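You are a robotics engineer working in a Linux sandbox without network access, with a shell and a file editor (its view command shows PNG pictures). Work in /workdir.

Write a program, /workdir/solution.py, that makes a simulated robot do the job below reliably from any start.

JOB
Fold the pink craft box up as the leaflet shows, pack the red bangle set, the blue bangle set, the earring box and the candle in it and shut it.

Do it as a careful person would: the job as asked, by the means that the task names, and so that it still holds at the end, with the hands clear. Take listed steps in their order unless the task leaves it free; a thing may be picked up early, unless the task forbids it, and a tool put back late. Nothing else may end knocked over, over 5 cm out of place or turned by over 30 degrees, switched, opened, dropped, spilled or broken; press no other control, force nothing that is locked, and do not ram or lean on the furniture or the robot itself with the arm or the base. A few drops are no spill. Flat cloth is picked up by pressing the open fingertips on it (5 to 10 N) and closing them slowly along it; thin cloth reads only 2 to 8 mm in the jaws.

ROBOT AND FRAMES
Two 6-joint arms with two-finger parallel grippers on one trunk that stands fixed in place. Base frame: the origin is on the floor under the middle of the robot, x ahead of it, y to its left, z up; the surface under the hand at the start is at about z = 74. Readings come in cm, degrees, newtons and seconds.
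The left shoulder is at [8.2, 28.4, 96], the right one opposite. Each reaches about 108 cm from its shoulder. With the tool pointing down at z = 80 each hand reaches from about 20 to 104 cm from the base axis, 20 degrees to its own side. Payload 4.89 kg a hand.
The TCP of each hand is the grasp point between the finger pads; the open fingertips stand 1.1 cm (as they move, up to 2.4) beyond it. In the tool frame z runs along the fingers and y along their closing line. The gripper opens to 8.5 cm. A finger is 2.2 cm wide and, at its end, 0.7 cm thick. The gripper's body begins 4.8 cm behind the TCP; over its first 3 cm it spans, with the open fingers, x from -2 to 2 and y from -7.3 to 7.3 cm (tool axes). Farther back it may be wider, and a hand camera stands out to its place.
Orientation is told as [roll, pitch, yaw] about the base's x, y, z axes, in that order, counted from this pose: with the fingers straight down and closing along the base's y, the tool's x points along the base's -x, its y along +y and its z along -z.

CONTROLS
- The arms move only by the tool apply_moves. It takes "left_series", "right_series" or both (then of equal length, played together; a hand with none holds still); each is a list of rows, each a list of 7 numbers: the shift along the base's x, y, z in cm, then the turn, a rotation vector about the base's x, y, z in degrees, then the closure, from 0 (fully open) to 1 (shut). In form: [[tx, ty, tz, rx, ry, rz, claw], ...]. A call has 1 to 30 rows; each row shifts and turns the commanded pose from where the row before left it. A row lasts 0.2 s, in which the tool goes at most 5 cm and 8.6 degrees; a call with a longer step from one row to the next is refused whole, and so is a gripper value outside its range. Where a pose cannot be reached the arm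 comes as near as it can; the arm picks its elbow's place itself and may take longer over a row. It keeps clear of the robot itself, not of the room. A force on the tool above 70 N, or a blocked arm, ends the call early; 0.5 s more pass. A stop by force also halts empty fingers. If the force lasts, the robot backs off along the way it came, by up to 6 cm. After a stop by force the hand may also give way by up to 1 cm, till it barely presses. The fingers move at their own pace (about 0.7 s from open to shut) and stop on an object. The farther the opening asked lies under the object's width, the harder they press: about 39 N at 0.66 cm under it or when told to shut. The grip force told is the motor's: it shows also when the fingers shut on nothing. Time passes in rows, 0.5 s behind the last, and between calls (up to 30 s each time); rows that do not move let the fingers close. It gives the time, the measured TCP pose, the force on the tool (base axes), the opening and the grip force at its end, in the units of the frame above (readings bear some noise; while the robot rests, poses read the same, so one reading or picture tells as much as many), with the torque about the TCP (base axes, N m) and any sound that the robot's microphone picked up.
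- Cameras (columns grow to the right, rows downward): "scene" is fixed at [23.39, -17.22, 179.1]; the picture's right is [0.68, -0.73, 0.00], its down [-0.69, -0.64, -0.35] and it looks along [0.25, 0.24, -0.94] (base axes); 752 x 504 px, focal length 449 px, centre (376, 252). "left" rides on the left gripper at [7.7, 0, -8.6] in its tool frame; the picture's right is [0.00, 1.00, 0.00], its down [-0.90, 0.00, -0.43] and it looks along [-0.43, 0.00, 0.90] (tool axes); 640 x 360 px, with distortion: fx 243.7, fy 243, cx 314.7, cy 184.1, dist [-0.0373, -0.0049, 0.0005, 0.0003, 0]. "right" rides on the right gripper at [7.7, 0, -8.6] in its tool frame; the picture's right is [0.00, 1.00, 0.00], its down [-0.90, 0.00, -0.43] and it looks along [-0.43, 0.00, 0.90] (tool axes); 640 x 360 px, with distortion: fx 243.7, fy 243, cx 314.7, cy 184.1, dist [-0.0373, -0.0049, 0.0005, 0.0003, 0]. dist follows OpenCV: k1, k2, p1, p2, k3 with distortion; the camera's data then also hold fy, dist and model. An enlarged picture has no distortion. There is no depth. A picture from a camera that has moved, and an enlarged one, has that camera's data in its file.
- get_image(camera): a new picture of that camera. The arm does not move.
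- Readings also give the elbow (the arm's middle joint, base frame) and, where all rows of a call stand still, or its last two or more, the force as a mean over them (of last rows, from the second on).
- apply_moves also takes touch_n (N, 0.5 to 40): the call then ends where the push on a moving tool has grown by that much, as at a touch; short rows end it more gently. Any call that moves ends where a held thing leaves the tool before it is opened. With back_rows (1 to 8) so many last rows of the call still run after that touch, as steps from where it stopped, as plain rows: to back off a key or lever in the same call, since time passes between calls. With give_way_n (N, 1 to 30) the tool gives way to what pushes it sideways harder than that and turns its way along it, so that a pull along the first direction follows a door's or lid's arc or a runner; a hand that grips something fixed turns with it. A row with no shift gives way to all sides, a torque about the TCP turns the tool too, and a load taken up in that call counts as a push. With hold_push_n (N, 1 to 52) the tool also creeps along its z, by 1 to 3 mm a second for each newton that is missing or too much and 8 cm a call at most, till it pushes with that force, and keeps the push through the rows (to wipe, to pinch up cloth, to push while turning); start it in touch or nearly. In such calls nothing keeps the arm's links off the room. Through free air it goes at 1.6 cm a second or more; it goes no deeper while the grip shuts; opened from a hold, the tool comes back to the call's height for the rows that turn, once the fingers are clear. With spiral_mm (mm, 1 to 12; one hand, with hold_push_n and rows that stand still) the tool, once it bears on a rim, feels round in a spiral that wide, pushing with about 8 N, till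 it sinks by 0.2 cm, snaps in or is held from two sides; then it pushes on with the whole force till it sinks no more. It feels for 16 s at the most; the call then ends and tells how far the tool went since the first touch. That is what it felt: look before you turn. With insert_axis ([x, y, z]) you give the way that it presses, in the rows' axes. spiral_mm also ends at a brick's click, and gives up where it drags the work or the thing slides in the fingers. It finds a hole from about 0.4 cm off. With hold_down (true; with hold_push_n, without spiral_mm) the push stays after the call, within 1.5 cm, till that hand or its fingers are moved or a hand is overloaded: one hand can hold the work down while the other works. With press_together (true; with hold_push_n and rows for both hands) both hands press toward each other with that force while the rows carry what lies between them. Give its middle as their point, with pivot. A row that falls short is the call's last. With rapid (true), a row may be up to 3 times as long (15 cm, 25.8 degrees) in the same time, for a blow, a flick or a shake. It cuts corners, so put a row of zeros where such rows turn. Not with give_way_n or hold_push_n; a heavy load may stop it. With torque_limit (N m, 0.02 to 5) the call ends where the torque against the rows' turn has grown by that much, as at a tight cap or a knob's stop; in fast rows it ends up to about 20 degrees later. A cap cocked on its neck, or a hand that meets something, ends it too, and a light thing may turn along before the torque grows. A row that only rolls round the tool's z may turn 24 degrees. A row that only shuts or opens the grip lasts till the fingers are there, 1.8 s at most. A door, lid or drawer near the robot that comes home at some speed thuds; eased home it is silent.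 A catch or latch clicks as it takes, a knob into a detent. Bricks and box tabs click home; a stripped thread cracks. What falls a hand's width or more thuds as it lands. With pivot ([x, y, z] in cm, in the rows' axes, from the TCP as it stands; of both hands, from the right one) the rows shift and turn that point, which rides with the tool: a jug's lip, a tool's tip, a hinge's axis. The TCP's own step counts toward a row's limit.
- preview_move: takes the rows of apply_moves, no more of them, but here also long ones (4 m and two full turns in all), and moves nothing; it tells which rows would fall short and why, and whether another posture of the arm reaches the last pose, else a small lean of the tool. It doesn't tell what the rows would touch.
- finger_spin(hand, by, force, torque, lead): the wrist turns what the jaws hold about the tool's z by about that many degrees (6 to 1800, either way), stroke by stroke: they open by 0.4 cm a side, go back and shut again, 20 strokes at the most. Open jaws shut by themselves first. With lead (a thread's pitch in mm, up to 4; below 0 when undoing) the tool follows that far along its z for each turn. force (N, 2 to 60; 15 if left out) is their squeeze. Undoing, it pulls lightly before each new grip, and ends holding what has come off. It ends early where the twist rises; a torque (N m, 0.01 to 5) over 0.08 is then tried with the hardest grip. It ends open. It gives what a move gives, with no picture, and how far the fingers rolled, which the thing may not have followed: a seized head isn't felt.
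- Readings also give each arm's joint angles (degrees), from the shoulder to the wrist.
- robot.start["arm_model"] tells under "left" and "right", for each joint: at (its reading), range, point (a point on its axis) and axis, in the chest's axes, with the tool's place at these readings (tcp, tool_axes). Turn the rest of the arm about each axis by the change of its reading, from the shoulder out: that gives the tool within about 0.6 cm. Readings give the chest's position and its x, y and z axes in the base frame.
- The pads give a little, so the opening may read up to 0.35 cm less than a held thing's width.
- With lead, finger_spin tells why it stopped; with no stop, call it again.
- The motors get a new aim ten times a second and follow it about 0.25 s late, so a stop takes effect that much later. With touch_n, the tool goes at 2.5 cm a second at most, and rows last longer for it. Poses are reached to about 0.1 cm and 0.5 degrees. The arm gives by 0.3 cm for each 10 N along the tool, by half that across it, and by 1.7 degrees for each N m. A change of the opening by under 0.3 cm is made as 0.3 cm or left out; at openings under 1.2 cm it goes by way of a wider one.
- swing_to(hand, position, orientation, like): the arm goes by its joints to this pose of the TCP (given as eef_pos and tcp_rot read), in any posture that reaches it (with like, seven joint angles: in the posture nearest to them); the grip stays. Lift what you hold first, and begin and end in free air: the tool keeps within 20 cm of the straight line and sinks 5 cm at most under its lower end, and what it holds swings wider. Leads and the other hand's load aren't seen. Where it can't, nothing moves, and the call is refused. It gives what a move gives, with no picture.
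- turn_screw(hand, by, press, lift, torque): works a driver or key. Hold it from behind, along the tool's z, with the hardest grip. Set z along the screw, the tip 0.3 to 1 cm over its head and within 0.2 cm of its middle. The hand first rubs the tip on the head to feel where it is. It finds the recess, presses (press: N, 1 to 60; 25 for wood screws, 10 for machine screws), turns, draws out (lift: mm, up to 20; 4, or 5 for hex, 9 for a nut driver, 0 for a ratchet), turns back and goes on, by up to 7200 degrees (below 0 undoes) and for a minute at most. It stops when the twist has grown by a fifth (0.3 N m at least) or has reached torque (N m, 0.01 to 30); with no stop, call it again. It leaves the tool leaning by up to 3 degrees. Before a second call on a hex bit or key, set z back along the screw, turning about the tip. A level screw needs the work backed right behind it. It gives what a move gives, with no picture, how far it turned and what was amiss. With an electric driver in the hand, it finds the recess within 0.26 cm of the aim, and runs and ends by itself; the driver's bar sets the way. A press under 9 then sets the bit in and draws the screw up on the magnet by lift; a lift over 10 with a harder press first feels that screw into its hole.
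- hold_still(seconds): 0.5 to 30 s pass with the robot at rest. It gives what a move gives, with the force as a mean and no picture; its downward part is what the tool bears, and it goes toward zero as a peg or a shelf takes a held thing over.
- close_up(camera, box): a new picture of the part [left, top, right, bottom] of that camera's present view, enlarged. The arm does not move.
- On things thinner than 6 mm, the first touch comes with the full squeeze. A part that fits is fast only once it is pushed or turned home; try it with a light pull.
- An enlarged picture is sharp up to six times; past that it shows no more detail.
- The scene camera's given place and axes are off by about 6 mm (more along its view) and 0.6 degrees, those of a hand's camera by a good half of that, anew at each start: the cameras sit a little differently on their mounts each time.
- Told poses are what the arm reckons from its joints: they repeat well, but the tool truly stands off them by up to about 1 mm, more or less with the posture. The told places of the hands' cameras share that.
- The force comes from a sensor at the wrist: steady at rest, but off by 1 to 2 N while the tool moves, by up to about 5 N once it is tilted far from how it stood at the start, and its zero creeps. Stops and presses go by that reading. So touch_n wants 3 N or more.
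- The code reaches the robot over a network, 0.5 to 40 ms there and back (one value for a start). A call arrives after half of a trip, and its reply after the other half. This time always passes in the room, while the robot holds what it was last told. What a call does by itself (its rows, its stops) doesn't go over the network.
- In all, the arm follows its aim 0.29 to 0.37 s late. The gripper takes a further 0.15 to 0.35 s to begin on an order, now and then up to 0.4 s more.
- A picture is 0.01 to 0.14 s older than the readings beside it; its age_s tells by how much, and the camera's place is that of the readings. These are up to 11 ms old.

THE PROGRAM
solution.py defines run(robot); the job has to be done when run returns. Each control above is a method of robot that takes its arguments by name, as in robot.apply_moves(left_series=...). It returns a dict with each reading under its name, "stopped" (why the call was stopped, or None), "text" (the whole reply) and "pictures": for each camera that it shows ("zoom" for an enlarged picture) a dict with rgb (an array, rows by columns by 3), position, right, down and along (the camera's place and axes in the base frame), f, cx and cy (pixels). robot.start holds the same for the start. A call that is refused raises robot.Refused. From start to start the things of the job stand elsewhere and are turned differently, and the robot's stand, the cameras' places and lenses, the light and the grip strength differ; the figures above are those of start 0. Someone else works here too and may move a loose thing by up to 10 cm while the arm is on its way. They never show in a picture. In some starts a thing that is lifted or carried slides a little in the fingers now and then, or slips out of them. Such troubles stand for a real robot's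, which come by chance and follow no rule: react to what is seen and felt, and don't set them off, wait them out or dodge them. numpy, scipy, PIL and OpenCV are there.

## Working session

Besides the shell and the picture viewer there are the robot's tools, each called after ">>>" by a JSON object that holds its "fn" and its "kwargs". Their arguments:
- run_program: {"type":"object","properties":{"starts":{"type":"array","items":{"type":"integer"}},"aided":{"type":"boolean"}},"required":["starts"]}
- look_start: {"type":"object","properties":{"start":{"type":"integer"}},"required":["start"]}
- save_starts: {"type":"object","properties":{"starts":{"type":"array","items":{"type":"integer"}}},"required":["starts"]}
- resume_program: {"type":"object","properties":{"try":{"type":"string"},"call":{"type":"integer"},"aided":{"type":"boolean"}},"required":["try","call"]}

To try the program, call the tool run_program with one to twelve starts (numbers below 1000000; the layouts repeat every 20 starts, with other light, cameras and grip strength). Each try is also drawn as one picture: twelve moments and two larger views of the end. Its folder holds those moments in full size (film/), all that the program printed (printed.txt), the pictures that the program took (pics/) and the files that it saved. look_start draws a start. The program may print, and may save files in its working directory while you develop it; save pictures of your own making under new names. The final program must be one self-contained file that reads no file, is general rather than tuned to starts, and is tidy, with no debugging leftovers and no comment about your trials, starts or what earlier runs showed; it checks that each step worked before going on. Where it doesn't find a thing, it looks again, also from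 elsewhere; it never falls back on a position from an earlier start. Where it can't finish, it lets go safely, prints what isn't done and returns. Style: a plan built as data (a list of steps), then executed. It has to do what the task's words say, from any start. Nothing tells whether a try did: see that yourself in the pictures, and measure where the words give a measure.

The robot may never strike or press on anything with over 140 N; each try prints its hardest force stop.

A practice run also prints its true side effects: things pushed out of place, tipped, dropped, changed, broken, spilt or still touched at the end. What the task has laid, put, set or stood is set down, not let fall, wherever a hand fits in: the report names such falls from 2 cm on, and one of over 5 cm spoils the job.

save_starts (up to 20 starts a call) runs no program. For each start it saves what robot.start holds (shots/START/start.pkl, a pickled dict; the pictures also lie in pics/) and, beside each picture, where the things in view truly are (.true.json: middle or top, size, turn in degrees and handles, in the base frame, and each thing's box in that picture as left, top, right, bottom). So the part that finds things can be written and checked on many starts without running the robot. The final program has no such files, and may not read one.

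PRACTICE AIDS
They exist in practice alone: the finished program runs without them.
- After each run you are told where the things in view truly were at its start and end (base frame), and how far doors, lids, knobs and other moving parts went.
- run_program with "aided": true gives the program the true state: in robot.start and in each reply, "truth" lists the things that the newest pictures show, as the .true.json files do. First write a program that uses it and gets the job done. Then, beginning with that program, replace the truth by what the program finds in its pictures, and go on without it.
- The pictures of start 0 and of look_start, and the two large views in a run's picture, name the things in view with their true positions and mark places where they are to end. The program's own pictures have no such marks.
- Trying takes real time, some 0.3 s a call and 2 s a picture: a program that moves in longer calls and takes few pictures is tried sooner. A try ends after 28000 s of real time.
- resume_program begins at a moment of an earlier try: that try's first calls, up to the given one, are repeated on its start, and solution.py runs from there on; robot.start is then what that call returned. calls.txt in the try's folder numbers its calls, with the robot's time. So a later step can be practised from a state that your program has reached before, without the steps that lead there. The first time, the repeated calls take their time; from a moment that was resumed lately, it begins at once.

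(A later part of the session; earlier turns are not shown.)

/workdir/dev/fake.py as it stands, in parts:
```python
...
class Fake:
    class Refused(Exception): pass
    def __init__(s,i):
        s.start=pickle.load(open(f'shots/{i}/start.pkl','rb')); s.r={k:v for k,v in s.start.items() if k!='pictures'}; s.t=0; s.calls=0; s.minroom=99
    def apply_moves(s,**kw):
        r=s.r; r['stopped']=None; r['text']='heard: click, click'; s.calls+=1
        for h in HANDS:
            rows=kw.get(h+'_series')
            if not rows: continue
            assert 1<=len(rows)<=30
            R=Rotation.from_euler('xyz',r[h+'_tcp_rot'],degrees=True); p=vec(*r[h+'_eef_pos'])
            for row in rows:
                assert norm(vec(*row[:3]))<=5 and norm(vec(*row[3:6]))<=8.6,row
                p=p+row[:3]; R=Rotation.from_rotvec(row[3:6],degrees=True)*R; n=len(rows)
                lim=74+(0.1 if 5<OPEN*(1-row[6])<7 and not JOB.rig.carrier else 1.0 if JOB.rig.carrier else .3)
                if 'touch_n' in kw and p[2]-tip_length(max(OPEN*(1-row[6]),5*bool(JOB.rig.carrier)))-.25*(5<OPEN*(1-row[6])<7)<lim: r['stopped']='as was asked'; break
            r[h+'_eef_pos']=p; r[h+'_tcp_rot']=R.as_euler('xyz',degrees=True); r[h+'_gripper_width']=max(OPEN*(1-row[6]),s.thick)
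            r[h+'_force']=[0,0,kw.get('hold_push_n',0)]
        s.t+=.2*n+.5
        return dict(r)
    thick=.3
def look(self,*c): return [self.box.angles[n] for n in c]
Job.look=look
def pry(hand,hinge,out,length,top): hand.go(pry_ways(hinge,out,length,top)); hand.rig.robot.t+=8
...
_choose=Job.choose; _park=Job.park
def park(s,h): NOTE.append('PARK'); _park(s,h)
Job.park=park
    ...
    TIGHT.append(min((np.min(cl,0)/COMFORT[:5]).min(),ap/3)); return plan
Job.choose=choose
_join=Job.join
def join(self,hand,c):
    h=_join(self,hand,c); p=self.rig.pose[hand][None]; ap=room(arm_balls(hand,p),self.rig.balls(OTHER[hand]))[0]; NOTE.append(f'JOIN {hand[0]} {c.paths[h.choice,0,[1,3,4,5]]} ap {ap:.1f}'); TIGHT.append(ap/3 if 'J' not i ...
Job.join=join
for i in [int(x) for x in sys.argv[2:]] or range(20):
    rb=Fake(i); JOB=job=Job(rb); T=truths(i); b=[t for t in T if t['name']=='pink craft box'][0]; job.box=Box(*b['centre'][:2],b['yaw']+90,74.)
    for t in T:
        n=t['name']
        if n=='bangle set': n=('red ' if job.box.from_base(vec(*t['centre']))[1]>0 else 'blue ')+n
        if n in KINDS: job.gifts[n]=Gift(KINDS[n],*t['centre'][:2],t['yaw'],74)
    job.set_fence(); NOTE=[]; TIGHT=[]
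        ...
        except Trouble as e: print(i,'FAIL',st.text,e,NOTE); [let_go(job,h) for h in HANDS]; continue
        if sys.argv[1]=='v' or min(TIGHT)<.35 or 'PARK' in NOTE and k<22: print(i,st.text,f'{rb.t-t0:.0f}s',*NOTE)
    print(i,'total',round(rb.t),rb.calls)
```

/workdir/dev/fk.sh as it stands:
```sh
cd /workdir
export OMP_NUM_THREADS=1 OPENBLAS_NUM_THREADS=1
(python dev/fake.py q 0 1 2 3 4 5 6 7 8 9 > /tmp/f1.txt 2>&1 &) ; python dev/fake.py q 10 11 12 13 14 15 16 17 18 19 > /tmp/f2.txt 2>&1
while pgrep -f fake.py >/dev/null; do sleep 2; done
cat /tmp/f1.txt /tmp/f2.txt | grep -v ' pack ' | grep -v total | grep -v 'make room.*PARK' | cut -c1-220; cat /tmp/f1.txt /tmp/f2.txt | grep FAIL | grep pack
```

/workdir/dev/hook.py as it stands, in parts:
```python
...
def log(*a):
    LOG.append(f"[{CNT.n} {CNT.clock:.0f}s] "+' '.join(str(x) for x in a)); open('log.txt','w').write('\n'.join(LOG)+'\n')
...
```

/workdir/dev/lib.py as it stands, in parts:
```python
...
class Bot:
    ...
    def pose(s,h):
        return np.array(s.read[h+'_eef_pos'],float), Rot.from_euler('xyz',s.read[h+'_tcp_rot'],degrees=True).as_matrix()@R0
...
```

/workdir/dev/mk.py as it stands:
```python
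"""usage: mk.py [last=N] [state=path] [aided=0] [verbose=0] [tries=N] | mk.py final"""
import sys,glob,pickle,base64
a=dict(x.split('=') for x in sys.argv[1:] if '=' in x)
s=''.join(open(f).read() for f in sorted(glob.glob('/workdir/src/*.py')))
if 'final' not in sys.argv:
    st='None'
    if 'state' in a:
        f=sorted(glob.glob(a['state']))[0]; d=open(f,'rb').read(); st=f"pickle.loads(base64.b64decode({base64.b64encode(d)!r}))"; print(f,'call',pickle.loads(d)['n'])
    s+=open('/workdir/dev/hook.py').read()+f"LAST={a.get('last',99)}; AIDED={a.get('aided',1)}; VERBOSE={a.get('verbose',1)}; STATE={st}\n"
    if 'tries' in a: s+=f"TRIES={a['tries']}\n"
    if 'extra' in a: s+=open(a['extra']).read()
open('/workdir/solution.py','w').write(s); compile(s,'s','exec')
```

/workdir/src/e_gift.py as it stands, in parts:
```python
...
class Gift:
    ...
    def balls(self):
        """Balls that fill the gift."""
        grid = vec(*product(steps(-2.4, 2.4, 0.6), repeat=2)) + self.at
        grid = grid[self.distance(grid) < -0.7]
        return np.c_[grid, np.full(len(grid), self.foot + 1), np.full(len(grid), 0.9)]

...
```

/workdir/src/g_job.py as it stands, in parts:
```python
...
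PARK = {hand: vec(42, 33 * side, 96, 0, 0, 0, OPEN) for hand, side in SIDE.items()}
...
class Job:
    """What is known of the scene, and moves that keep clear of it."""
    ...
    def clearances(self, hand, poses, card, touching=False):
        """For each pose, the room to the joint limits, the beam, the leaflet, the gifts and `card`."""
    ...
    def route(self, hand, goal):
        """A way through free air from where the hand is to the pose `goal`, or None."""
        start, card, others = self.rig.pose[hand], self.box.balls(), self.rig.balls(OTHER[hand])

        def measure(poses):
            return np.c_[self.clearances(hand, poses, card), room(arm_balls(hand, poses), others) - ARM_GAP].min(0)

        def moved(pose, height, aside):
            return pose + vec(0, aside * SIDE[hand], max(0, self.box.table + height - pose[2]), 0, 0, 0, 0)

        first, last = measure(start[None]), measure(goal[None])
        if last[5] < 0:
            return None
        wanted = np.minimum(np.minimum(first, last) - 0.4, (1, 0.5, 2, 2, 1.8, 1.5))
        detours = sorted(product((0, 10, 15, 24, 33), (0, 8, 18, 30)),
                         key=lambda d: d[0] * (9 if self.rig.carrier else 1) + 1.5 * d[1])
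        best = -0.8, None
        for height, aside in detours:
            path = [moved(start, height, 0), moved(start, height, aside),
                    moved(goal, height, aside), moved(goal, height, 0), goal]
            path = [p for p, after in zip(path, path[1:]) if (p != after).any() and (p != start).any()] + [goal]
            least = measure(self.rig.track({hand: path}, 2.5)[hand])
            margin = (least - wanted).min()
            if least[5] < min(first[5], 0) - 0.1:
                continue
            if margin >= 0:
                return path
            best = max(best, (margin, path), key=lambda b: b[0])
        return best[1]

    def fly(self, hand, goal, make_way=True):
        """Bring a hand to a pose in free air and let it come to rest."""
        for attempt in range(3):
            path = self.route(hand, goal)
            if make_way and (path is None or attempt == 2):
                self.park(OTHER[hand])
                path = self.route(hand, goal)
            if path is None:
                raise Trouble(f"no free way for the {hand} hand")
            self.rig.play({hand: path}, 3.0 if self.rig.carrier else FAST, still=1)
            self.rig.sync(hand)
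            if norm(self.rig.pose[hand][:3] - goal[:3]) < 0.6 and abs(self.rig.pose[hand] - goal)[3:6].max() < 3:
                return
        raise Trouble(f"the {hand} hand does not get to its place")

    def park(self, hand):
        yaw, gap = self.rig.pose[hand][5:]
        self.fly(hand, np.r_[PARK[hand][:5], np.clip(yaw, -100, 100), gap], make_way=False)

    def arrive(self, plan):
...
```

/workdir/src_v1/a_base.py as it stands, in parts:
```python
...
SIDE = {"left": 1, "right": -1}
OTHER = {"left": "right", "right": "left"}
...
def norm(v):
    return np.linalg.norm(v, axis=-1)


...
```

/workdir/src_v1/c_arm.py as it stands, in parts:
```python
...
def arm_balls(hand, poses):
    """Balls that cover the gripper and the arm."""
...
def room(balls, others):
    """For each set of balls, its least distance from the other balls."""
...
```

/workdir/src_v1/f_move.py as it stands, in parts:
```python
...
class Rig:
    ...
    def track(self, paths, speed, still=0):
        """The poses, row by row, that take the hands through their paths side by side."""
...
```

```bash
cd /workdir && cat > dev/ed.py <<'E'
def sub(p,*pairs):
    s=open(p).read()
    for a,b in pairs:
        assert s.count(a)==1,(p,a,s.count(a)); s=s.replace(a,b)
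    open(p,'w').write(s)
def between(p,a,b,new):
    s=open(p).read(); i=s.index(a); j=s.index(b,i) if b else len(s); open(p,'w').write(s[:i]+new+s[j:])
E
python - <<'E'
exec(open('dev/ed.py').read())
sub('src/g_job.py',('''            path = self.route(hand, goal)
            if make_way and (path is None or attempt == 2):
                self.park(OTHER[hand])
                path = self.route(hand, goal)
''','''            path = None if make_way and attempt == 2 else self.route(hand, goal)
            for aside in (0, 10, 20) * make_way:
                if path is None:
                    self.park(OTHER[hand], aside)
                    path = self.route(hand, goal)
'''),
('''    def park(self, hand):
        yaw, gap = self.rig.pose[hand][5:]
        self.fly(hand, np.r_[PARK[hand][:5], np.clip(yaw, -100, 100), gap], make_way=False)
''','''    def park(self, hand, aside=0):
        yaw, gap = self.rig.pose[hand][5:]
        place = PARK[hand][:3] + aside * SIDE[hand] * V
        self.fly(hand, np.r_[place, 0, 0, np.clip(yaw, -100, 100), gap], make_way=False)
'''))
sub('dev/fake.py',("def park(s,h): NOTE.append('PARK'); _park(s,h)","def park(s,h,a=0): NOTE.append('PARK'+str(a)); _park(s,h,a)"),("or 'PARK' in NOTE and k<22","or 'PARK10' in NOTE"),("    thick=.3\n","    thick=.3\n    def hold_still(s,seconds): return s.r\n"))
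E
sed -i "s/| grep -v ' pack ' //; s/; cat \/tmp\/f1.txt \/tmp\/f2.txt | grep FAIL | grep pack//" dev/fk.sh; time bash dev/fk.sh
```

```text
5 pack the earring box 21s l [ 21.8  20.2   0.    0.  -38. ] cl [9.  9.  0.5 9.  6.3] ap 99.0 0.0s l [3.8 3.5 0.  0.  0. ] cl [9.  9.  9.  4.7 2.3] ap 99.0 0.0s PARK0
10 pack the candle 19s l [-11.1 -21.1   0.    0.    0. ] cl [9.  6.1 9.  9.  7.3] ap 99.0 0.1s PARK0 PARK10 l [-3.1 -3.6  0.   0.   0. ] cl [9.  9.  9.  4.6 1.8] ap 99.0 0.0s
12 pack the earring box 21s l [ 25.6  21.4   0.    0.  -47. ] cl [9.  9.  0.4 9.  8. ] ap 99.0 0.0s l [3.8 3.5 0.  0.  0. ] cl [9.  9.  9.  4.7 2.3] ap 99.0 0.0s PARK0
14 roll the inner wall over and lock its tabs 35s l [-16.7  -3.3 -15.  -10.   90. ] r [  7.2   0.   16.    0.  180. ] cl [0.7 5.8 9.  6.  2. ] ap 3.3 0.2s JOIN r [  7.3   0.   32.  180. ] ap 4.0
16 roll the inner wall over and lock its tabs 32s l [-16.7   3.3 -15.   10.  -90. ] r [  7.   0.   8.   0. 180.] cl [0.7 8.9 9.  9.  2. ] ap 3.7 0.2s JOIN r [ -6.7   0.  -18.   90. ] ap 4.3
18 roll the inner wall over and lock its tabs 38s r [-16.7  -3.3 -15.  -10.   90. ] l [ 7.3  0.  24.   0.   0. ] cl [9.  0.3 9.  9.  2. ] ap 2.5 0.1s PARK0 JOIN l [  6.7   0.   18.  -90. ] ap 4.3
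18 FAIL pack the red bangle set no free way for the left hand ['r [-16.5  13.2   0.    0.   30. ] cl [9.  3.3 9.  9.  4.9] ap 99.0 0.2s', 'PARK0', 'r [-2.6  3.2  0.   0.   0. ] cl [9. 9. 9. 9. 2.] ap 99.0 0.0s', 'PARK0',
18 FAIL pack the blue bangle set it does not lie in its place ['r [ 3.  -3.2  0.   0.   0. ] cl [9.  9.  9.  9.  2.8] ap 99.0 0.0s']
18 see that the red bangle set is still in 19s l [0. 0. 0. 0. 0.] cl [9. 9. 9. 9. 9.] ap 99.0 0.0s PARK0 l [  5.  -0.   0.   0. -15.] cl [9.  9.  9.  0.3 0.4] ap 99.0 0.1s l [-2.6  3.2  0.   0.   0. ] cl [9.  9.  9.  4.9
real	2m0.848s
user	1m6.368s
sys	0m46.733s
```

```bash
cd /workdir && cat > /tmp/d.py <<'E'
import sys
src=open('dev/fake.py').read()
src=src.replace("Job.choose=choose\n","""Job.choose=choose
_route=Job.route
def route(self,hand,goal):
    p=_route(self,hand,goal)
    if k==13:
        o=self.rig.balls(OTHER[hand]); tr=self.rig.track({hand:p or [goal]},2.5)[hand]
        B=arm_balls(hand,tr); r=room(B,o); a=B[r.argmin()]; d=norm(a[:,None,:3]-o[None,:,:3])-a[:,None,3]-o[None,:,3]
        print(hand,self.rig.pose[hand],goal,p is not None,r[::2],np.unravel_index(d.argmin(),d.shape),self.clearances(hand,tr,self.box.balls()).min(0))
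    return p
Job.route=route
""")
exec(src)
E
OMP_NUM_THREADS=1 python /tmp/d.py q 18 | cut -c1-330 | head -12
```

```text
Traceback (most recent call last):
  File "/tmp/d.py", line 14, in <module>
    exec(src)
    ~~~~^^^^^
  File "<string>", line 70, in <module>
  File "<string>", line 40, in park
  File "<string>", line 902, in park
  File "<string>", line 886, in fly
  File "<string>", line 53, in route
NameError: name 'k' is not defined
```

```bash
cd /workdir && sed -i "s/if k==13:/if globals().get('k')==13:/" /tmp/d.py; OMP_NUM_THREADS=1 python /tmp/d.py q 18 | cut -c1-330 | head -12
```

```text
18 roll the inner wall over and lock its tabs 38s r [-16.7  -3.3 -15.  -10.   90. ] l [ 7.3  0.  24.   0.   0. ] cl [9.  0.3 9.  9.  2. ] ap 2.5 0.2s PARK0 JOIN l [  6.7   0.   18.  -90. ] ap 4.3
right [ 49.3  -1.4  96.1 -10.7   6.4  59.    4. ] [27.3 27.2 82.3  0.   0.  -1.   7.8] False [11.   6.1  1.4 -2.5 -4.  -5.3 -7.2 -6.1 -5.9] (np.int64(15), np.int64(19)) [18.6  8.4 23.9  5.8  4.5]
left [ 31.9   8.2  85.7   0.7  39.  -31.    0. ] [ 42.  33.  96.   0.   0. -31.   0.] True [11.  12.  13.8 16.  17.7 19.8 22.2] (np.int64(18), np.int64(6)) [ 5.5 10.7 26.8 14.3  6.2]
right [ 49.3  -1.4  96.1 -10.7   6.4  59.    4. ] [27.3 27.2 82.3  0.   0.  -1.   7.8] True [22.2 19.  15.7 12.2  9.1  6.6  4.3  2.8  2.8] (np.int64(21), np.int64(24)) [18.6  8.4 23.9  5.8  4.5]
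right [27.3 27.2 81.9  0.  -0.  -1.   0. ] [ 34.   11.5  82.5   0.    0.  -31.    0. ] False [ 3.1  5.1  7.5 10.4] (np.int64(16), np.int64(51)) [18.7  7.9 27.  14.6  0.8]
left [ 42.  33.  96.   0.  -0. -31.   0.] [ 42.  33.  96.   0.   0. -31.   0.] True [3.1] (np.int64(51), np.int64(16)) [18.5 26.6 26.8 18.9 22.5]
right [27.3 27.2 81.9  0.  -0.  -1.   0. ] [ 34.   11.5  82.5   0.    0.  -31.    0. ] False [3.1 5.1 6.9 9.8] (np.int64(16), np.int64(51)) [18.7  7.9 27.  14.6  0.8]
left [ 42.  33.  96.  -0.  -0. -31.   0.] [ 42.  43.  96.   0.   0. -31.   0.] False [3.1 1.7 0.4] (np.int64(51), np.int64(16)) [16.8 26.6 25.5 18.9 22.5]
18 FAIL pack the red bangle set no free way for the left hand ['r [-16.5  13.2   0.    0.   30. ] cl [9.  3.3 9.  9.  4.9] ap 99.0 0.1s', 'PARK0', 'r [-2.6  3.2  0.   0.   0. ] cl [9. 9. 9. 9. 2.] ap 99.0 0.0s', 'PARK0', 'PARK10']
18 FAIL pack the blue bangle set it does not lie in its place ['r [ 3.  -3.2  0.   0.   0. ] cl [9.  9.  9.  9.  2.8] ap 99.0 0.0s']
18 see that the red bangle set is still in 19s l [0. 0. 0. 0. 0.] cl [9. 9. 9. 9. 9.] ap 99.0 0.0s PARK0 l [  5.  -0.   0.   0. -15.] cl [9.  9.  9.  0.3 0.4] ap 99.0 0.2s l [-2.6  3.2  0.   0.   0. ] cl [9.  9.  9.  4.9 2. ] ap 99.0 0.0s
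18 total 478 207
```

```bash
cd /workdir && python - <<'E'
exec(open('dev/ed.py').read())
sub('src/g_job.py',("wanted = np.minimum(np.minimum(first, last) - 0.4, (1, 0.5, 2, 2, 1.8, 1.5))","wanted = np.minimum(np.minimum(first, last) - 0.4, (1, 0.5, 2, 2, 0.5 if self.rig.carrier else 1.8, 1.5))"))
E
OMP_NUM_THREADS=1 python dev/fake.py q 18 10 | cut -c1-200; python dev/mk.py; cat > dev/sum.sh <<'E'
#!/bin/bash
# summary of the logs of run $1
for d in runs/$1_start*; do echo "== $d $(tail -1 $d/log.txt)"; grep -h "TROUBLE\|STOP\|TEXT\|Error" $d/log.txt | grep -v "heard: click, click$" | grep -v "${2:-left the tool}" | cut -c1-170; done
E
chmod +x dev/sum.sh
```

```text
18 roll the inner wall over and lock its tabs 38s r [-16.7  -3.3 -15.  -10.   90. ] l [ 7.3  0.  24.   0.   0. ] cl [9.  0.3 9.  9.  2. ] ap 2.5 0.2s PARK0 JOIN l [  6.7   0.   18.  -90. ] ap 4.3
18 total 450 188
10 pack the candle 18s l [-11.1 -21.1   0.    0.    0. ] cl [9.  6.1 9.  9.  7.3] ap 99.0 0.1s PARK0 PARK10 l [-3.1 -3.6  0.   0.   0. ] cl [9.  9.  9.  4.6 1.8] ap 99.0 0.0s
10 total 453 189
```

>>> {"fn": "run_program", "kwargs": {"starts": [0,1,2,4,6,7,9,10], "aided": true}}

```text
start 0: the program ran to its end; ended at 616 s after 370 calls; force stops 0; side effects: none; picture: runs/040_start0/film.png
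truly, at the start (base frame, cm): pink craft box middle [41.4, 5.4, 74.1], turned -72.0 degrees; bangle set middle [53.5, 28.6, 74.9], turned 114.0 degrees; pink craft box inside top [41.6, 5.4, 74.3], turned -72.0 degrees; bangle set middle [36.6, -12.6, 74.9], turned -1.0 degrees; earring box middle [40.6, 27.3, 74.9], turned -37.0 degrees; candle middle [33.3, -24.7, 74.9], turned 20.0 degrees; pink craft box right side middle [44.7, -4.5, 74.1], turned to 0.0 degrees (shut 90.0, open 0.0); pink craft box right back ear middle [53.5, -1.6, 74.1], turned to 0.0 degrees (shut 90.0, open 0.0); pearl coil middle [50.6, -33.4, 74.5], turned 170.0 degrees; pearl coil middle [44.0, -33.4, 74.5], turned 40.0 degrees; pink craft box right front ear middle [35.5, -7.5, 74.1], turned to -0.0 degrees (shut 90.0, open 0.0); pink craft box right lid wing middle [62.0, 2.3, 74.1], turned to 0.0 degrees (shut 90.0, open 0.0); pearl coil middle [37.4, -33.4, 74.5], turned 110.0 degrees; pearl coil middle [50.6, -40.0, 74.5], turned -80.0 degrees; pink craft box left lid wing middle [56.1, 20.1, 74.1], turned to 0.0 degrees (shut 90.0, open 0.0); pearl coil middle [44.0, -40.0, 74.5], turned -150.0 degrees
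truly, at the end (base frame, cm): pink craft box middle [38.1, 4.0, 74.1], turned -72.0 degrees; pink craft box inside top [38.3, 4.0, 74.3], turned -72.0 degrees; pearl coil middle [44.0, -33.4, 74.5], turned 40.0 degrees; pearl coil middle [37.4, -33.4, 74.5], turned 110.0 degrees; pearl coil middle [44.0, -40.0, 74.5], turned -150.0 degrees; pearl coil middle [37.4, -40.0, 74.5], turned 5.0 degrees; pearl coil middle [50.6, -33.4, 74.5], turned 170.0 degrees; pearl coil middle [50.6, -40.0, 74.5], turned -80.0 degrees; pearl coil middle [30.8, -33.4, 74.5], turned -50.0 degrees; pearl coil middle [30.8, -40.0, 74.5], turned 80.0 degrees; gluing board middle [41.8, -53.0, 75.5], turned -90.0 degrees; pink craft box left side middle [35.6, 11.8, 76.4], turned to 89.1 degrees (shut 90.0, open 0.0); pink craft box left lid wing middle [36.1, 11.1, 76.9], turned to 99.2 degrees (shut 90.0, open 0.0); pink craft box back wall middle [45.0, 6.1, 76.4], turned to 89.4 degrees (shut 90.0, open 0.0); pink craft box lid middle [38.6, 4.1, 78.6], turned to 90.9 degrees (shut 90.0, open 0.0); pink craft box left front ear middle [30.0, 7.0, 76.4], turned to 89.6 degrees (shut 90.0, open 0.0)
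truly, parts that move: pink craft box right side turns from 90 (shut) to 0 (open) degrees: 0 at the start, 0 to 139.5 on the way, 88.7 at the end; pink craft box right back ear turns from 90 (shut) to 0 (open) degrees: 0 at the start, -10 to 128.4 on the way, 89.5 at the end; pink craft box right front ear turns from 90 (shut) to 0 (open) degrees: -0 at the start, -10 to 126 on the way, 89.6 at the end; pink craft box right lid wing turns from 90 (shut) to 0 (open) degrees: 0 at the start, 0 to 172 on the way, 93.6 at the end; pink craft box left lid wing turns from 90 (shut) to 0 (open) degrees: 0 at the start, 0 to 172 on the way, 99.2 at the end; pink craft box left back ear turns from 90 (shut) to 0 (open) degrees: 0 at the start, -9.9 to 128.8 on the way, 89.5 at the end; pink craft box left side turns from 90 (shut) to 0 (open) degrees: 0 at the start, 0 to 139.4 on the way, 89.1 at the end; pink craft box left front ear turns from 90 (shut) to 0 (open) degrees: -0 at the start, -9.9 to 125.8 on the way, 89.6 at the end
fold the left wing: the left wing rests at 70 degrees
The box is folded, packed and shut.

start 1: the program ran to its end; ended at 594 s after 346 calls; force stops 0; side effects: none; picture: runs/040_start1/film.png
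truly, at the start (base frame, cm): pink craft box middle [52.0, -4.5, 74.1], turned -52.0 degrees; bangle set middle [34.7, 10.6, 74.9], turned -149.0 degrees; pink craft box inside top [52.1, -4.4, 74.3], turned -52.0 degrees; bangle set middle [74.4, -8.1, 74.9], turned -34.0 degrees; earring box middle [47.0, 18.8, 74.9], turned 150.0 degrees; candle middle [67.8, -16.0, 74.9], turned 177.0 degrees; pink craft box right side middle [58.5, -12.7, 74.1], turned to 0.0 degrees (shut 90.0, open 0.0); pink craft box right front ear middle [50.9, -18.7, 74.1], turned to -0.0 degrees (shut 90.0, open 0.0); pink craft box right back ear middle [65.8, -6.9, 74.1], turned to 0.0 degrees (shut 90.0, open 0.0); pearl coil middle [77.2, -33.7, 74.5], turned -5.0 degrees; pink craft box front wall middle [44.6, -10.4, 74.1], turned to -0.0 degrees (shut 90.0, open 0.0); pearl coil middle [81.9, -29.0, 74.5], turned 155.0 degrees; pink craft box wall top middle [42.6, -12.0, 74.1], turned to -0.0 degrees (shut 90.0, open 0.0); light switch rocker middle [66.0, 58.9, 119.3], turned to 7.0 degrees (shut -7.0, open 7.0); craft box leaflet middle [84.8, 28.2, 87.3], turned -45.0 degrees; pink craft box inner wall middle [40.6, -13.6, 74.1], turned to -0.0 degrees (shut 90.0, open 0.0)
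truly, at the end (base frame, cm): pink craft box middle [49.8, -7.7, 74.1], turned -49.0 degrees; pink craft box inside top [49.9, -7.6, 74.3], turned -49.0 degrees; pink craft box wall top middle [44.6, -12.2, 78.7], turned to 83.3 degrees (shut 90.0, open 0.0); pink craft box front wall middle [44.4, -12.4, 76.4], turned to 89.4 degrees (shut 90.0, open 0.0); pink craft box inner wall middle [44.9, -11.9, 76.5], turned to 95.7 degrees (shut 90.0, open 0.0); pink craft box right side middle [55.1, -13.8, 76.4], turned to 89.2 degrees (shut 90.0, open 0.0); pink craft box right lid wing middle [55.1, -13.2, 76.9], turned to 91.4 degrees (shut 90.0, open 0.0); pink craft box left front ear middle [41.1, -8.2, 76.4], turned to 89.6 degrees (shut 90.0, open 0.0); pink craft box lid middle [50.3, -7.2, 78.6], turned to 93.0 degrees (shut 90.0, open 0.0); pink craft box left lid wing middle [45.1, -1.6, 76.9], turned to 92.0 degrees (shut 90.0, open 0.0); pink craft box left side middle [44.4, -1.5, 76.4], turned to 89.2 degrees (shut 90.0, open 0.0); pink craft box back wall middle [55.2, -2.9, 76.4], turned to 87.2 degrees (shut 90.0, open 0.0); pearl coil middle [77.2, -33.7, 74.5], turned -5.0 degrees; light switch rocker middle [66.0, 58.9, 119.3], turned to 7.0 degrees (shut -7.0, open 7.0); craft box leaflet middle [84.8, 28.2, 87.3], turned -45.0 degrees
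truly, parts that move: pink craft box right side turns from 90 (shut) to 0 (open) degrees: 0 at the start, 0 to 138.1 on the way, 89.2 at the end; pink craft box right front ear turns from 90 (shut) to 0 (open) degrees: -0 at the start, -7.1 to 126.4 on the way, 89.6 at the end; pink craft box right back ear turns from 90 (shut) to 0 (open) degrees: 0 at the start, -7.1 to 126.4 on the way, 89.5 at the end; pink craft box front wall turns from 90 (shut) to 0 (open) degrees: -0 at the start, -0.1 to 90.8 on the way, 89.4 at the end; pink craft box wall top turns from 90 (shut) to 0 (open) degrees: -0 at the start, -0 to 95.4 on the way, 83.3 at the end; light switch rocker turns from -7 (shut) to 7 (open) degrees: 7 at the start, 7 to 7 on the way, 7 at the end; pink craft box inner wall turns from 90 (shut) to 0 (open) degrees: -0 at the start, -0.1 to 136.9 on the way, 95.7 at the end; pink craft box back wall turns from 90 (shut) to 0 (open) degrees: -0 at the start, -1.2 to 87.2 on the way, 87.2 at the end
pack the earring box: the fingers missed the earring box
The box is folded, packed and shut.

start 2: the program ran to its end; ended at 643 s after 381 calls; force stops 0; side effects: none; picture: runs/040_start2/film.png
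truly, at the start (base frame, cm): pink craft box middle [47.1, -2.3, 74.1], turned -128.0 degrees; bangle set middle [45.7, 22.4, 74.9], turned 160.0 degrees; pink craft box inside top [47.2, -2.4, 74.3], turned -128.0 degrees; bangle set middle [44.4, -27.5, 74.9], turned -148.0 degrees; earring box middle [61.8, 18.8, 74.9], turned 164.0 degrees; candle middle [35.4, -22.1, 74.9], turned -21.0 degrees; pink craft box left front ear middle [45.9, 11.8, 74.1], turned to -0.0 degrees (shut 90.0, open 0.0); pink craft box left side middle [53.5, 5.9, 74.1], turned to 0.0 degrees (shut 90.0, open 0.0); pink craft box front wall middle [39.6, 3.5, 74.1], turned to -0.0 degrees (shut 90.0, open 0.0); pink craft box wall top middle [37.6, 5.1, 74.1], turned to -0.0 degrees (shut 90.0, open 0.0); pink craft box left back ear middle [60.8, 0.0, 74.1], turned to 0.0 degrees (shut 90.0, open 0.0); pink craft box inner wall middle [35.6, 6.7, 74.1], turned to 0.0 degrees (shut 90.0, open 0.0); pink craft box right lid wing middle [55.8, -21.2, 74.1], turned to 0.0 degrees (shut 90.0, open 0.0); pink craft box lid flap middle [68.1, -18.9, 74.1], turned to 0.0 degrees (shut 90.0, open 0.0); pink craft box lid middle [61.4, -13.7, 74.1], turned to 0.0 degrees (shut 90.0, open 0.0); pearl coil middle [60.6, -38.4, 74.5], turned 170.0 degrees
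truly, at the end (base frame, cm): pink craft box middle [45.0, 0.2, 74.1], turned -127.0 degrees; pearl coil middle [40.8, -38.4, 74.5], turned -50.0 degrees; pearl coil middle [47.4, -38.4, 74.5], turned 110.0 degrees; pearl coil middle [40.8, -45.0, 74.5], turned 80.0 degrees; pearl coil middle [54.0, -38.4, 74.5], turned 40.0 degrees; pearl coil middle [47.4, -45.0, 74.5], turned 5.0 degrees; pearl coil middle [54.0, -45.0, 74.5], turned -150.0 degrees; pearl coil middle [60.6, -38.4, 74.5], turned 170.0 degrees; pearl coil middle [60.6, -45.0, 74.5], turned -80.0 degrees; pink craft box right back ear middle [47.0, -8.4, 76.4], turned to 89.3 degrees (shut 90.0, open 0.0); pink craft box right lid wing middle [40.7, -6.0, 77.0], turned to 94.2 degrees (shut 90.0, open 0.0); pink craft box right side middle [40.0, -6.3, 76.4], turned to 89.3 degrees (shut 90.0, open 0.0); pink craft box wall top middle [39.5, 4.4, 78.7], turned to 88.0 degrees (shut 90.0, open 0.0); pink craft box left side middle [49.9, 6.7, 76.4], turned to 89.3 degrees (shut 90.0, open 0.0); gluing board middle [51.8, -58.0, 75.5], turned -90.0 degrees; pink craft box front wall middle [39.3, 4.6, 76.4], turned to 89.3 degrees (shut 90.0, open 0.0)
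truly, parts that move: pink craft box left front ear turns from 90 (shut) to 0 (open) degrees: -0 at the start, -6.8 to 125.2 on the way, 89.6 at the end; pink craft box left side turns from 90 (shut) to 0 (open) degrees: 0 at the start, 0 to 137.9 on the way, 89.3 at the end; pink craft box front wall turns from 90 (shut) to 0 (open) degrees: -0 at the start, -0 to 90.8 on the way, 89.3 at the end; pink craft box wall top turns from 90 (shut) to 0 (open) degrees: -0 at the start, -0 to 90.9 on the way, 88 at the end; pink craft box left back ear turns from 90 (shut) to 0 (open) degrees: 0 at the start, -6.8 to 129.2 on the way, 89.3 at the end; pink craft box inner wall turns from 90 (shut) to 0 (open) degrees: 0 at the start, 0 to 137.4 on the way, 91 at the end; pink craft box right lid wing turns from 90 (shut) to 0 (open) degrees: 0 at the start, 0 to 172 on the way, 94.2 at the end; pink craft box lid flap turns from 90 (shut) to 0 (open) degrees: 0 at the start, 0 to 122.3 on the way, 86.7 at the end
fold the left wing: the left wing rests at 70 degrees
see that the blue bangle set is still in: something is in the way of the fingers at the blue bangle set
The box is folded, packed and shut.

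start 4: the program ran to its end; ended at 593 s after 352 calls; force stops 0; side effects: none; picture: runs/040_start4/film.png
truly, at the start (base frame, cm): pink craft box middle [50.6, -0.8, 74.1], turned -45.0 degrees; bangle set middle [42.3, 19.9, 74.9], turned 179.0 degrees; pink craft box inside top [50.7, -0.7, 74.3], turned -45.0 degrees; bangle set middle [72.3, -14.0, 74.9], turned -83.0 degrees; earring box middle [49.4, 27.4, 74.9], turned -57.0 degrees; candle middle [64.6, -27.2, 74.9], turned -176.0 degrees; pink craft box left lid wing middle [56.9, 19.0, 74.1], turned to 0.0 degrees (shut 90.0, open 0.0); pink craft box left back ear middle [49.7, 13.1, 74.1], turned to 0.0 degrees (shut 90.0, open 0.0); pink craft box lid middle [63.4, 12.2, 74.1], turned to -0.0 degrees (shut 90.0, open 0.0); pink craft box lid flap middle [69.4, 18.2, 74.1], turned to 0.0 degrees (shut 90.0, open 0.0); pink craft box back wall middle [57.2, 5.9, 74.1], turned to -0.0 degrees (shut 90.0, open 0.0); pink craft box left side middle [43.2, 6.5, 74.1], turned to 0.0 degrees (shut 90.0, open 0.0); pink craft box right front ear middle [51.2, -15.0, 74.1], turned to -0.0 degrees (shut 90.0, open 0.0); craft box leaflet middle [84.2, 28.7, 87.3], turned -45.0 degrees; pink craft box right lid wing middle [70.3, 5.8, 74.1], turned to 0.0 degrees (shut 90.0, open 0.0); pink craft box inner wall middle [40.4, -11.2, 74.1], turned to -0.0 degrees (shut 90.0, open 0.0)
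truly, at the end (base frame, cm): pink craft box middle [49.1, -4.6, 74.1], turned -44.0 degrees; pink craft box inside top [49.2, -4.5, 74.3], turned -44.0 degrees; pink craft box right front ear middle [48.1, -13.2, 76.4], turned to 89.6 degrees (shut 90.0, open 0.0); pink craft box wall top middle [44.3, -9.5, 78.7], turned to 87.4 degrees (shut 90.0, open 0.0); pink craft box front wall middle [44.1, -9.7, 76.4], turned to 89.3 degrees (shut 90.0, open 0.0); pink craft box inner wall middle [44.6, -9.2, 76.5], turned to 91.7 degrees (shut 90.0, open 0.0); pink craft box lid flap middle [44.9, -8.9, 76.8], turned to 86.7 degrees (shut 90.0, open 0.0); pink craft box right side middle [55.0, -10.3, 76.4], turned to 89.3 degrees (shut 90.0, open 0.0); pink craft box right lid wing middle [54.9, -9.6, 77.0], turned to 93.4 degrees (shut 90.0, open 0.0); pink craft box left front ear middle [40.5, -5.8, 76.4], turned to 89.6 degrees (shut 90.0, open 0.0); pink craft box lid middle [49.6, -4.1, 78.6], turned to 92.8 degrees (shut 90.0, open 0.0); pink craft box left lid wing middle [44.1, 1.0, 77.0], turned to 96.7 degrees (shut 90.0, open 0.0); pink craft box left side middle [43.3, 1.1, 76.4], turned to 89.5 degrees (shut 90.0, open 0.0); pink craft box back wall middle [54.2, 0.6, 76.4], turned to 87.2 degrees (shut 90.0, open 0.0); pearl coil middle [77.2, -33.7, 74.5], turned -5.0 degrees; craft box leaflet middle [84.2, 28.7, 87.3], turned -45.0 degrees
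truly, parts that move: pink craft box left lid wing turns from 90 (shut) to 0 (open) degrees: 0 at the start, 0 to 172 on the way, 96.7 at the end; pink craft box left back ear turns from 90 (shut) to 0 (open) degrees: 0 at the start, -11.2 to 129.2 on the way, 89.3 at the end; pink craft box lid turns from 90 (shut) to 0 (open) degrees: -0 at the start, -0.1 to 92.8 on the way, 92.8 at the end; pink craft box lid flap turns from 90 (shut) to 0 (open) degrees: 0 at the start, 0 to 122.4 on the way, 86.7 at the end; pink craft box back wall turns from 90 (shut) to 0 (open) degrees: -0 at the start, -0.9 to 90.6 on the way, 87.2 at the end; pink craft box left side turns from 90 (shut) to 0 (open) degrees: 0 at the start, 0 to 140.1 on the way, 89.5 at the end; pink craft box right front ear turns from 90 (shut) to 0 (open) degrees: -0 at the start, -7.5 to 126.5 on the way, 89.6 at the end; pink craft box right lid wing turns from 90 (shut) to 0 (open) degrees: 0 at the start, 0 to 172 on the way, 93.4 at the end
fold the left wing: the left wing rests at 70 degrees
The box is folded, packed and shut.

start 6: the program ran to its end; ended at 654 s after 412 calls; force stops 2, the hardest at 72 N; side effects: none; picture: runs/040_start6/film.png
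truly, at the start (base frame, cm): pink craft box middle [42.7, 1.1, 74.1], turned -58.0 degrees; bangle set middle [30.5, 17.1, 74.9], turned 176.0 degrees; pink craft box inside top [42.8, 1.2, 74.3], turned -58.0 degrees; bangle set middle [54.0, -20.2, 74.9], turned -69.0 degrees; earring box middle [32.8, 27.9, 74.9], turned -161.0 degrees; candle middle [39.4, -20.7, 74.9], turned -65.0 degrees; pearl coil middle [55.6, -33.4, 74.5], turned 170.0 degrees; pearl coil middle [49.0, -33.4, 74.5], turned 40.0 degrees; pink craft box right side middle [48.2, -7.8, 74.1], turned to 0.0 degrees (shut 90.0, open 0.0); pink craft box right front ear middle [39.9, -12.8, 74.1], turned to -0.0 degrees (shut 90.0, open 0.0); pearl coil middle [42.4, -33.4, 74.5], turned 110.0 degrees; pink craft box right back ear middle [56.1, -2.8, 74.1], turned to 0.0 degrees (shut 90.0, open 0.0); pearl coil middle [55.6, -40.0, 74.5], turned -80.0 degrees; pink craft box lid flap middle [65.5, 15.2, 74.1], turned to 0.0 degrees (shut 90.0, open 0.0); pearl coil middle [49.0, -40.0, 74.5], turned -150.0 degrees; pink craft box left lid wing middle [53.6, 18.9, 74.1], turned to 0.0 degrees (shut 90.0, open 0.0)
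truly, at the end (base frame, cm): pink craft box middle [29.0, -8.2, 74.1], turned -57.0 degrees; bangle set middle [24.1, -7.1, 75.2], turned -137.0 degrees; pink craft box inside top [29.1, -8.1, 74.3], turned -57.0 degrees; bangle set middle [32.2, -10.5, 75.2], turned -75.0 degrees; earring box middle [28.3, -3.9, 75.2], turned 128.0 degrees; candle middle [27.7, -13.1, 75.2], turned -65.0 degrees; pink craft box wall top middle [23.3, -11.9, 78.7], turned to 80.6 degrees (shut 90.0, open 0.0); pink craft box inner wall middle [23.6, -11.7, 76.5], turned to 98.4 degrees (shut 90.0, open 0.0); pink craft box front wall middle [23.0, -12.1, 76.4], turned to 89.4 degrees (shut 90.0, open 0.0); pink craft box left side middle [24.6, -1.4, 76.4], turned to 91.7 degrees (shut 90.0, open 0.0); pink craft box right side middle [33.5, -14.9, 76.4], turned to 91.6 degrees (shut 90.0, open 0.0); pink craft box lid flap middle [42.6, 0.8, 89.6], turned to 62.1 degrees (shut 90.0, open 0.0); pink craft box left back ear middle [31.8, 0.3, 76.3], turned to 87.3 degrees (shut 90.0, open 0.0); pink craft box right back ear middle [37.9, -9.0, 76.3], turned to 87.2 degrees (shut 90.0, open 0.0); pink craft box back wall middle [36.7, -3.1, 75.2], turned to 28.2 degrees (shut 90.0, open 0.0); pink craft box left lid wing middle [35.6, 5.2, 83.2], turned to 94.7 degrees (shut 90.0, open 0.0)
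truly, parts that move: pink craft box right side turns from 90 (shut) to 0 (open) degrees: 0 at the start, 0 to 137.7 on the way, 91.6 at the end; pink craft box right front ear turns from 90 (shut) to 0 (open) degrees: -0 at the start, -6.3 to 126.5 on the way, 89.6 at the end; pink craft box right back ear turns from 90 (shut) to 0 (open) degrees: 0 at the start, -6.2 to 127.3 on the way, 87.2 at the end; pink craft box lid flap turns from 90 (shut) to 0 (open) degrees: 0 at the start, 0 to 122.5 on the way, 62.1 at the end; pink craft box left lid wing turns from 90 (shut) to 0 (open) degrees: 0 at the start, 0 to 172 on the way, 94.7 at the end; pink craft box left back ear turns from 90 (shut) to 0 (open) degrees: 0 at the start, -11.1 to 130.8 on the way, 87.3 at the end; pink craft box left side turns from 90 (shut) to 0 (open) degrees: 0 at the start, 0 to 140 on the way, 91.7 at the end; pink craft box back wall turns from 90 (shut) to 0 (open) degrees: -0 at the start, -0.7 to 62.7 on the way, 28.2 at the end
fold the right wing: the right wing rests at 70 degrees
shut the lid: stopped in row 7 (left hand): the force on the tool passed its limit at 71 N (the readings are from after the stop)
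shut the lid: the lid does not stay shut
shut the lid: stopped in row 7 (left hand): the force on the tool passed its limit at 72 N (the readings are from after the stop)
look again: the box is not seen where it should be
shut the lid: there is no room for the hands
shut the lid: there is no room for the hands
Not done: shut the lid; take the hands away

start 7: the program ran to its end; ended at 572 s after 347 calls; force stops 0; side effects: none; picture: runs/040_start7/film.png
truly, at the start (base frame, cm): pink craft box middle [38.2, 10.7, 74.1], turned -92.0 degrees; bangle set middle [30.6, 28.5, 74.9], turned -72.0 degrees; pink craft box inside top [38.4, 10.7, 74.3], turned -92.0 degrees; bangle set middle [50.8, -7.8, 74.9], turned -13.0 degrees; earring box middle [39.4, 33.0, 74.9], turned -44.0 degrees; candle middle [54.6, -17.4, 74.9], turned 8.0 degrees; pink craft box right lid wing middle [56.5, 0.6, 74.1], turned to 0.0 degrees (shut 90.0, open 0.0); pink craft box right back ear middle [47.2, 0.0, 74.1], turned to 0.0 degrees (shut 90.0, open 0.0); pink craft box lid middle [56.5, 10.0, 74.1], turned to 0.0 degrees (shut 90.0, open 0.0); craft box leaflet middle [79.9, 10.0, 87.3], turned -90.0 degrees; pink craft box lid flap middle [65.0, 9.7, 74.1], turned to 0.0 degrees (shut 90.0, open 0.0); pink craft box back wall middle [47.6, 10.3, 74.1], turned to -0.0 degrees (shut 90.0, open 0.0); pink craft box right side middle [37.9, 0.3, 74.1], turned to 0.0 degrees (shut 90.0, open 0.0); pearl coil middle [50.6, -28.4, 74.5], turned 170.0 degrees; pink craft box left lid wing middle [57.1, 19.4, 74.1], turned to 0.0 degrees (shut 90.0, open 0.0); pink craft box left back ear middle [47.9, 20.7, 74.1], turned to 0.0 degrees (shut 90.0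, open 0.0)
truly, at the end (base frame, cm): pink craft box middle [34.8, 10.9, 74.1], turned -92.0 degrees; pearl coil middle [44.0, -35.0, 74.5], turned -150.0 degrees; pearl coil middle [37.4, -35.0, 74.5], turned 5.0 degrees; pearl coil middle [44.0, -28.4, 74.5], turned 40.0 degrees; pearl coil middle [37.4, -28.4, 74.5], turned 110.0 degrees; pearl coil middle [50.6, -35.0, 74.5], turned -80.0 degrees; pearl coil middle [50.6, -28.4, 74.5], turned 170.0 degrees; pearl coil middle [30.8, -35.0, 74.5], turned 80.0 degrees; pearl coil middle [30.8, -28.4, 74.5], turned -50.0 degrees; pink craft box left side middle [35.0, 19.0, 76.4], turned to 89.1 degrees (shut 90.0, open 0.0); gluing board middle [41.8, -48.0, 75.5], turned -90.0 degrees; pink craft box lid middle [35.4, 10.8, 78.6], turned to 92.0 degrees (shut 90.0, open 0.0); pink craft box back wall middle [42.0, 10.7, 76.4], turned to 88.3 degrees (shut 90.0, open 0.0); pink craft box wall top middle [27.9, 11.1, 78.7], turned to 87.2 degrees (shut 90.0, open 0.0); pink craft box lid flap middle [28.7, 11.0, 76.8], turned to 87.8 degrees (shut 90.0, open 0.0); pink craft box inner wall middle [28.3, 11.0, 76.5], turned to 91.8 degrees (shut 90.0, open 0.0)
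truly, parts that move: pink craft box right lid wing turns from 90 (shut) to 0 (open) degrees: 0 at the start, 0 to 172 on the way, 94.5 at the end; pink craft box right back ear turns from 90 (shut) to 0 (open) degrees: 0 at the start, -9.5 to 126.4 on the way, 89.4 at the end; pink craft box lid turns from 90 (shut) to 0 (open) degrees: 0 at the start, -0.3 to 92 on the way, 92 at the end; pink craft box lid flap turns from 90 (shut) to 0 (open) degrees: 0 at the start, 0 to 122.1 on the way, 87.8 at the end; pink craft box back wall turns from 90 (shut) to 0 (open) degrees: -0 at the start, -0.6 to 90.6 on the way, 88.3 at the end; pink craft box right side turns from 90 (shut) to 0 (open) degrees: 0 at the start, 0 to 139.3 on the way, 89.1 at the end; pink craft box left lid wing turns from 90 (shut) to 0 (open) degrees: 0 at the start, 0 to 172 on the way, 94.2 at the end; pink craft box left back ear turns from 90 (shut) to 0 (open) degrees: 0 at the start, -9.7 to 127.1 on the way, 89.4 at the end
see that the red bangle set is still in: there is no room for the hands
The box is folded, packed and shut.

start 9: the program ran to its end; ended at 551 s after 326 calls; force stops 0; side effects: none; picture: runs/040_start9/film.png
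truly, at the start (base frame, cm): pink craft box middle [45.6, -1.5, 74.1], turned -73.0 degrees; bangle set middle [33.3, 15.6, 74.9], turned 16.0 degrees; pink craft box inside top [45.7, -1.4, 74.3], turned -73.0 degrees; bangle set middle [57.4, -24.8, 74.9], turned -82.0 degrees; earring box middle [62.2, 21.2, 74.9], turned -14.0 degrees; candle middle [44.2, -23.1, 74.9], turned 147.0 degrees; pearl coil middle [55.6, -43.4, 74.5], turned 170.0 degrees; pink craft box left lid wing middle [60.6, 13.0, 74.1], turned to 0.0 degrees (shut 90.0, open 0.0); pink craft box left back ear middle [51.5, 11.2, 74.1], turned to 0.0 degrees (shut 90.0, open 0.0); pearl coil middle [49.0, -43.4, 74.5], turned 40.0 degrees; pearl coil middle [55.6, -50.0, 74.5], turned -80.0 degrees; pearl coil middle [49.0, -50.0, 74.5], turned -150.0 degrees; pink craft box left side middle [42.5, 8.5, 74.1], turned to 0.0 degrees (shut 90.0, open 0.0); pearl coil middle [42.4, -43.4, 74.5], turned 110.0 degrees; pink craft box lid middle [63.1, 3.9, 74.1], turned to 0.0 degrees (shut 90.0, open 0.0); pink craft box back wall middle [54.6, 1.3, 74.1], turned to -0.0 degrees (shut 90.0, open 0.0)
truly, at the end (base frame, cm): pink craft box middle [42.1, -2.9, 74.1], turned -72.0 degrees; pink craft box inside top [42.3, -2.9, 74.3], turned -72.0 degrees; pearl coil middle [42.4, -43.4, 74.5], turned 110.0 degrees; pearl coil middle [35.8, -43.4, 74.5], turned -50.0 degrees; pearl coil middle [49.0, -43.4, 74.5], turned 40.0 degrees; pearl coil middle [42.4, -50.0, 74.5], turned 5.0 degrees; pearl coil middle [55.6, -43.4, 74.5], turned 170.0 degrees; pearl coil middle [35.8, -50.0, 74.5], turned 80.0 degrees; pearl coil middle [49.0, -50.0, 74.5], turned -150.0 degrees; pink craft box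 right side middle [44.6, -10.7, 76.4], turned to 89.3 degrees (shut 90.0, open 0.0); pink craft box right lid wing middle [44.8, -10.1, 76.8], turned to 93.1 degrees (shut 90.0, open 0.0); pink craft box right front ear middle [37.2, -10.1, 76.4], turned to 89.6 degrees (shut 90.0, open 0.0); pearl coil middle [55.6, -50.0, 74.5], turned -80.0 degrees; pink craft box wall top middle [35.6, -5.0, 78.7], turned to 88.4 degrees (shut 90.0, open 0.0); pink craft box left side middle [39.7, 4.9, 76.4], turned to 89.3 degrees (shut 90.0, open 0.0); pink craft box lid flap middle [36.4, -4.7, 76.6], turned to 86.7 degrees (shut 90.0, open 0.0)
truly, parts that move: pink craft box left lid wing turns from 90 (shut) to 0 (open) degrees: 0 at the start, 0 to 171.9 on the way, 92.9 at the end; pink craft box left back ear turns from 90 (shut) to 0 (open) degrees: 0 at the start, -11.8 to 128.1 on the way, 89.4 at the end; pink craft box left side turns from 90 (shut) to 0 (open) degrees: 0 at the start, 0 to 140.3 on the way, 89.3 at the end; pink craft box lid turns from 90 (shut) to 0 (open) degrees: 0 at the start, -0.7 to 93 on the way, 93 at the end; pink craft box back wall turns from 90 (shut) to 0 (open) degrees: -0 at the start, -0.2 to 90.6 on the way, 87.9 at the end; pink craft box right front ear turns from 90 (shut) to 0 (open) degrees: -0 at the start, -8.3 to 126.3 on the way, 89.6 at the end; pink craft box right side turns from 90 (shut) to 0 (open) degrees: 0 at the start, 0 to 138.7 on the way, 89.3 at the end; pink craft box left front ear turns from 90 (shut) to 0 (open) degrees: -0 at the start, -11.8 to 127.1 on the way, 89.6 at the end
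The box is folded, packed and shut.

start 10: the program ran to its end; ended at 609 s after 365 calls; force stops 0; side effects: none; picture: runs/040_start10/film.png
truly, at the start (base frame, cm): pink craft box middle [37.0, -4.0, 74.1], turned -69.0 degrees; bangle set middle [32.7, 15.5, 74.9], turned -164.0 degrees; pink craft box inside top [37.2, -4.0, 74.3], turned -69.0 degrees; bangle set middle [44.1, -25.5, 74.9], turned 6.0 degrees; earring box middle [42.8, 20.0, 74.9], turned -140.0 degrees; candle middle [30.9, -28.9, 74.9], turned -1.0 degrees; pearl coil middle [50.6, -43.4, 74.5], turned 170.0 degrees; pearl coil middle [44.0, -43.4, 74.5], turned 40.0 degrees; pearl coil middle [50.6, -50.0, 74.5], turned -80.0 degrees; pearl coil middle [44.0, -50.0, 74.5], turned -150.0 degrees; pearl coil middle [37.4, -43.4, 74.5], turned 110.0 degrees; pink craft box left lid wing middle [51.0, 11.4, 74.1], turned to 0.0 degrees (shut 90.0, open 0.0); pink craft box lid flap middle [62.0, 5.6, 74.1], turned to 0.0 degrees (shut 90.0, open 0.0); pink craft box lid middle [54.1, 2.6, 74.1], turned to 0.0 degrees (shut 90.0, open 0.0); pink craft box left back ear middle [42.0, 9.0, 74.1], turned to 0.0 degrees (shut 90.0, open 0.0); pearl coil middle [37.4, -50.0, 74.5], turned 5.0 degrees
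truly, at the end (base frame, cm): pink craft box middle [33.8, -5.8, 74.1], turned -69.0 degrees; pink craft box inside top [33.9, -5.8, 74.3], turned -69.0 degrees; pearl coil middle [44.0, -43.4, 74.5], turned 40.0 degrees; pearl coil middle [37.4, -43.4, 74.5], turned 110.0 degrees; pearl coil middle [50.6, -43.4, 74.5], turned 170.0 degrees; pearl coil middle [30.8, -43.4, 74.5], turned -50.0 degrees; pearl coil middle [44.0, -50.0, 74.5], turned -150.0 degrees; pearl coil middle [37.4, -50.0, 74.5], turned 5.0 degrees; pink craft box right side middle [36.8, -13.5, 76.4], turned to 89.1 degrees (shut 90.0, open 0.0); pink craft box right lid wing middle [36.9, -12.6, 77.2], turned to 98.4 degrees (shut 90.0, open 0.0); pearl coil middle [50.6, -50.0, 74.5], turned -80.0 degrees; pearl coil middle [30.8, -50.0, 74.5], turned 80.0 degrees; pink craft box right back ear middle [42.2, -8.6, 76.4], turned to 89.3 degrees (shut 90.0, open 0.0); pink craft box lid middle [34.5, -5.6, 78.9], turned to 90.8 degrees (shut 90.0, open 0.0); pink craft box wall top middle [27.4, -8.3, 78.7], turned to 89.3 degrees (shut 90.0, open 0.0); pink craft box lid flap middle [28.2, -8.0, 77.3], turned to 88.3 degrees (shut 90.0, open 0.0)
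truly, parts that move: pink craft box left lid wing turns from 90 (shut) to 0 (open) degrees: 0 at the start, 0 to 172 on the way, 94.5 at the end; pink craft box lid flap turns from 90 (shut) to 0 (open) degrees: 0 at the start, 0 to 123.7 on the way, 88.3 at the end; pink craft box lid turns from 90 (shut) to 0 (open) degrees: 0 at the start, -0.2 to 91.2 on the way, 90.8 at the end; pink craft box left back ear turns from 90 (shut) to 0 (open) degrees: 0 at the start, -15 to 129 on the way, 89.3 at the end; pink craft box right back ear turns from 90 (shut) to 0 (open) degrees: 0 at the start, -11.3 to 127 on the way, 89.3 at the end; pink craft box right side turns from 90 (shut) to 0 (open) degrees: 0 at the start, 0 to 140.1 on the way, 89.1 at the end; pink craft box right front ear turns from 90 (shut) to 0 (open) degrees: -0 at the start, -11.3 to 127.1 on the way, 89.6 at the end; pink craft box left side turns from 90 (shut) to 0 (open) degrees: 0 at the start, 0 to 141.9 on the way, 89.1 at the end
fold the right wing: the right wing rests at 71 degrees
The box is folded, packed and shut.
```

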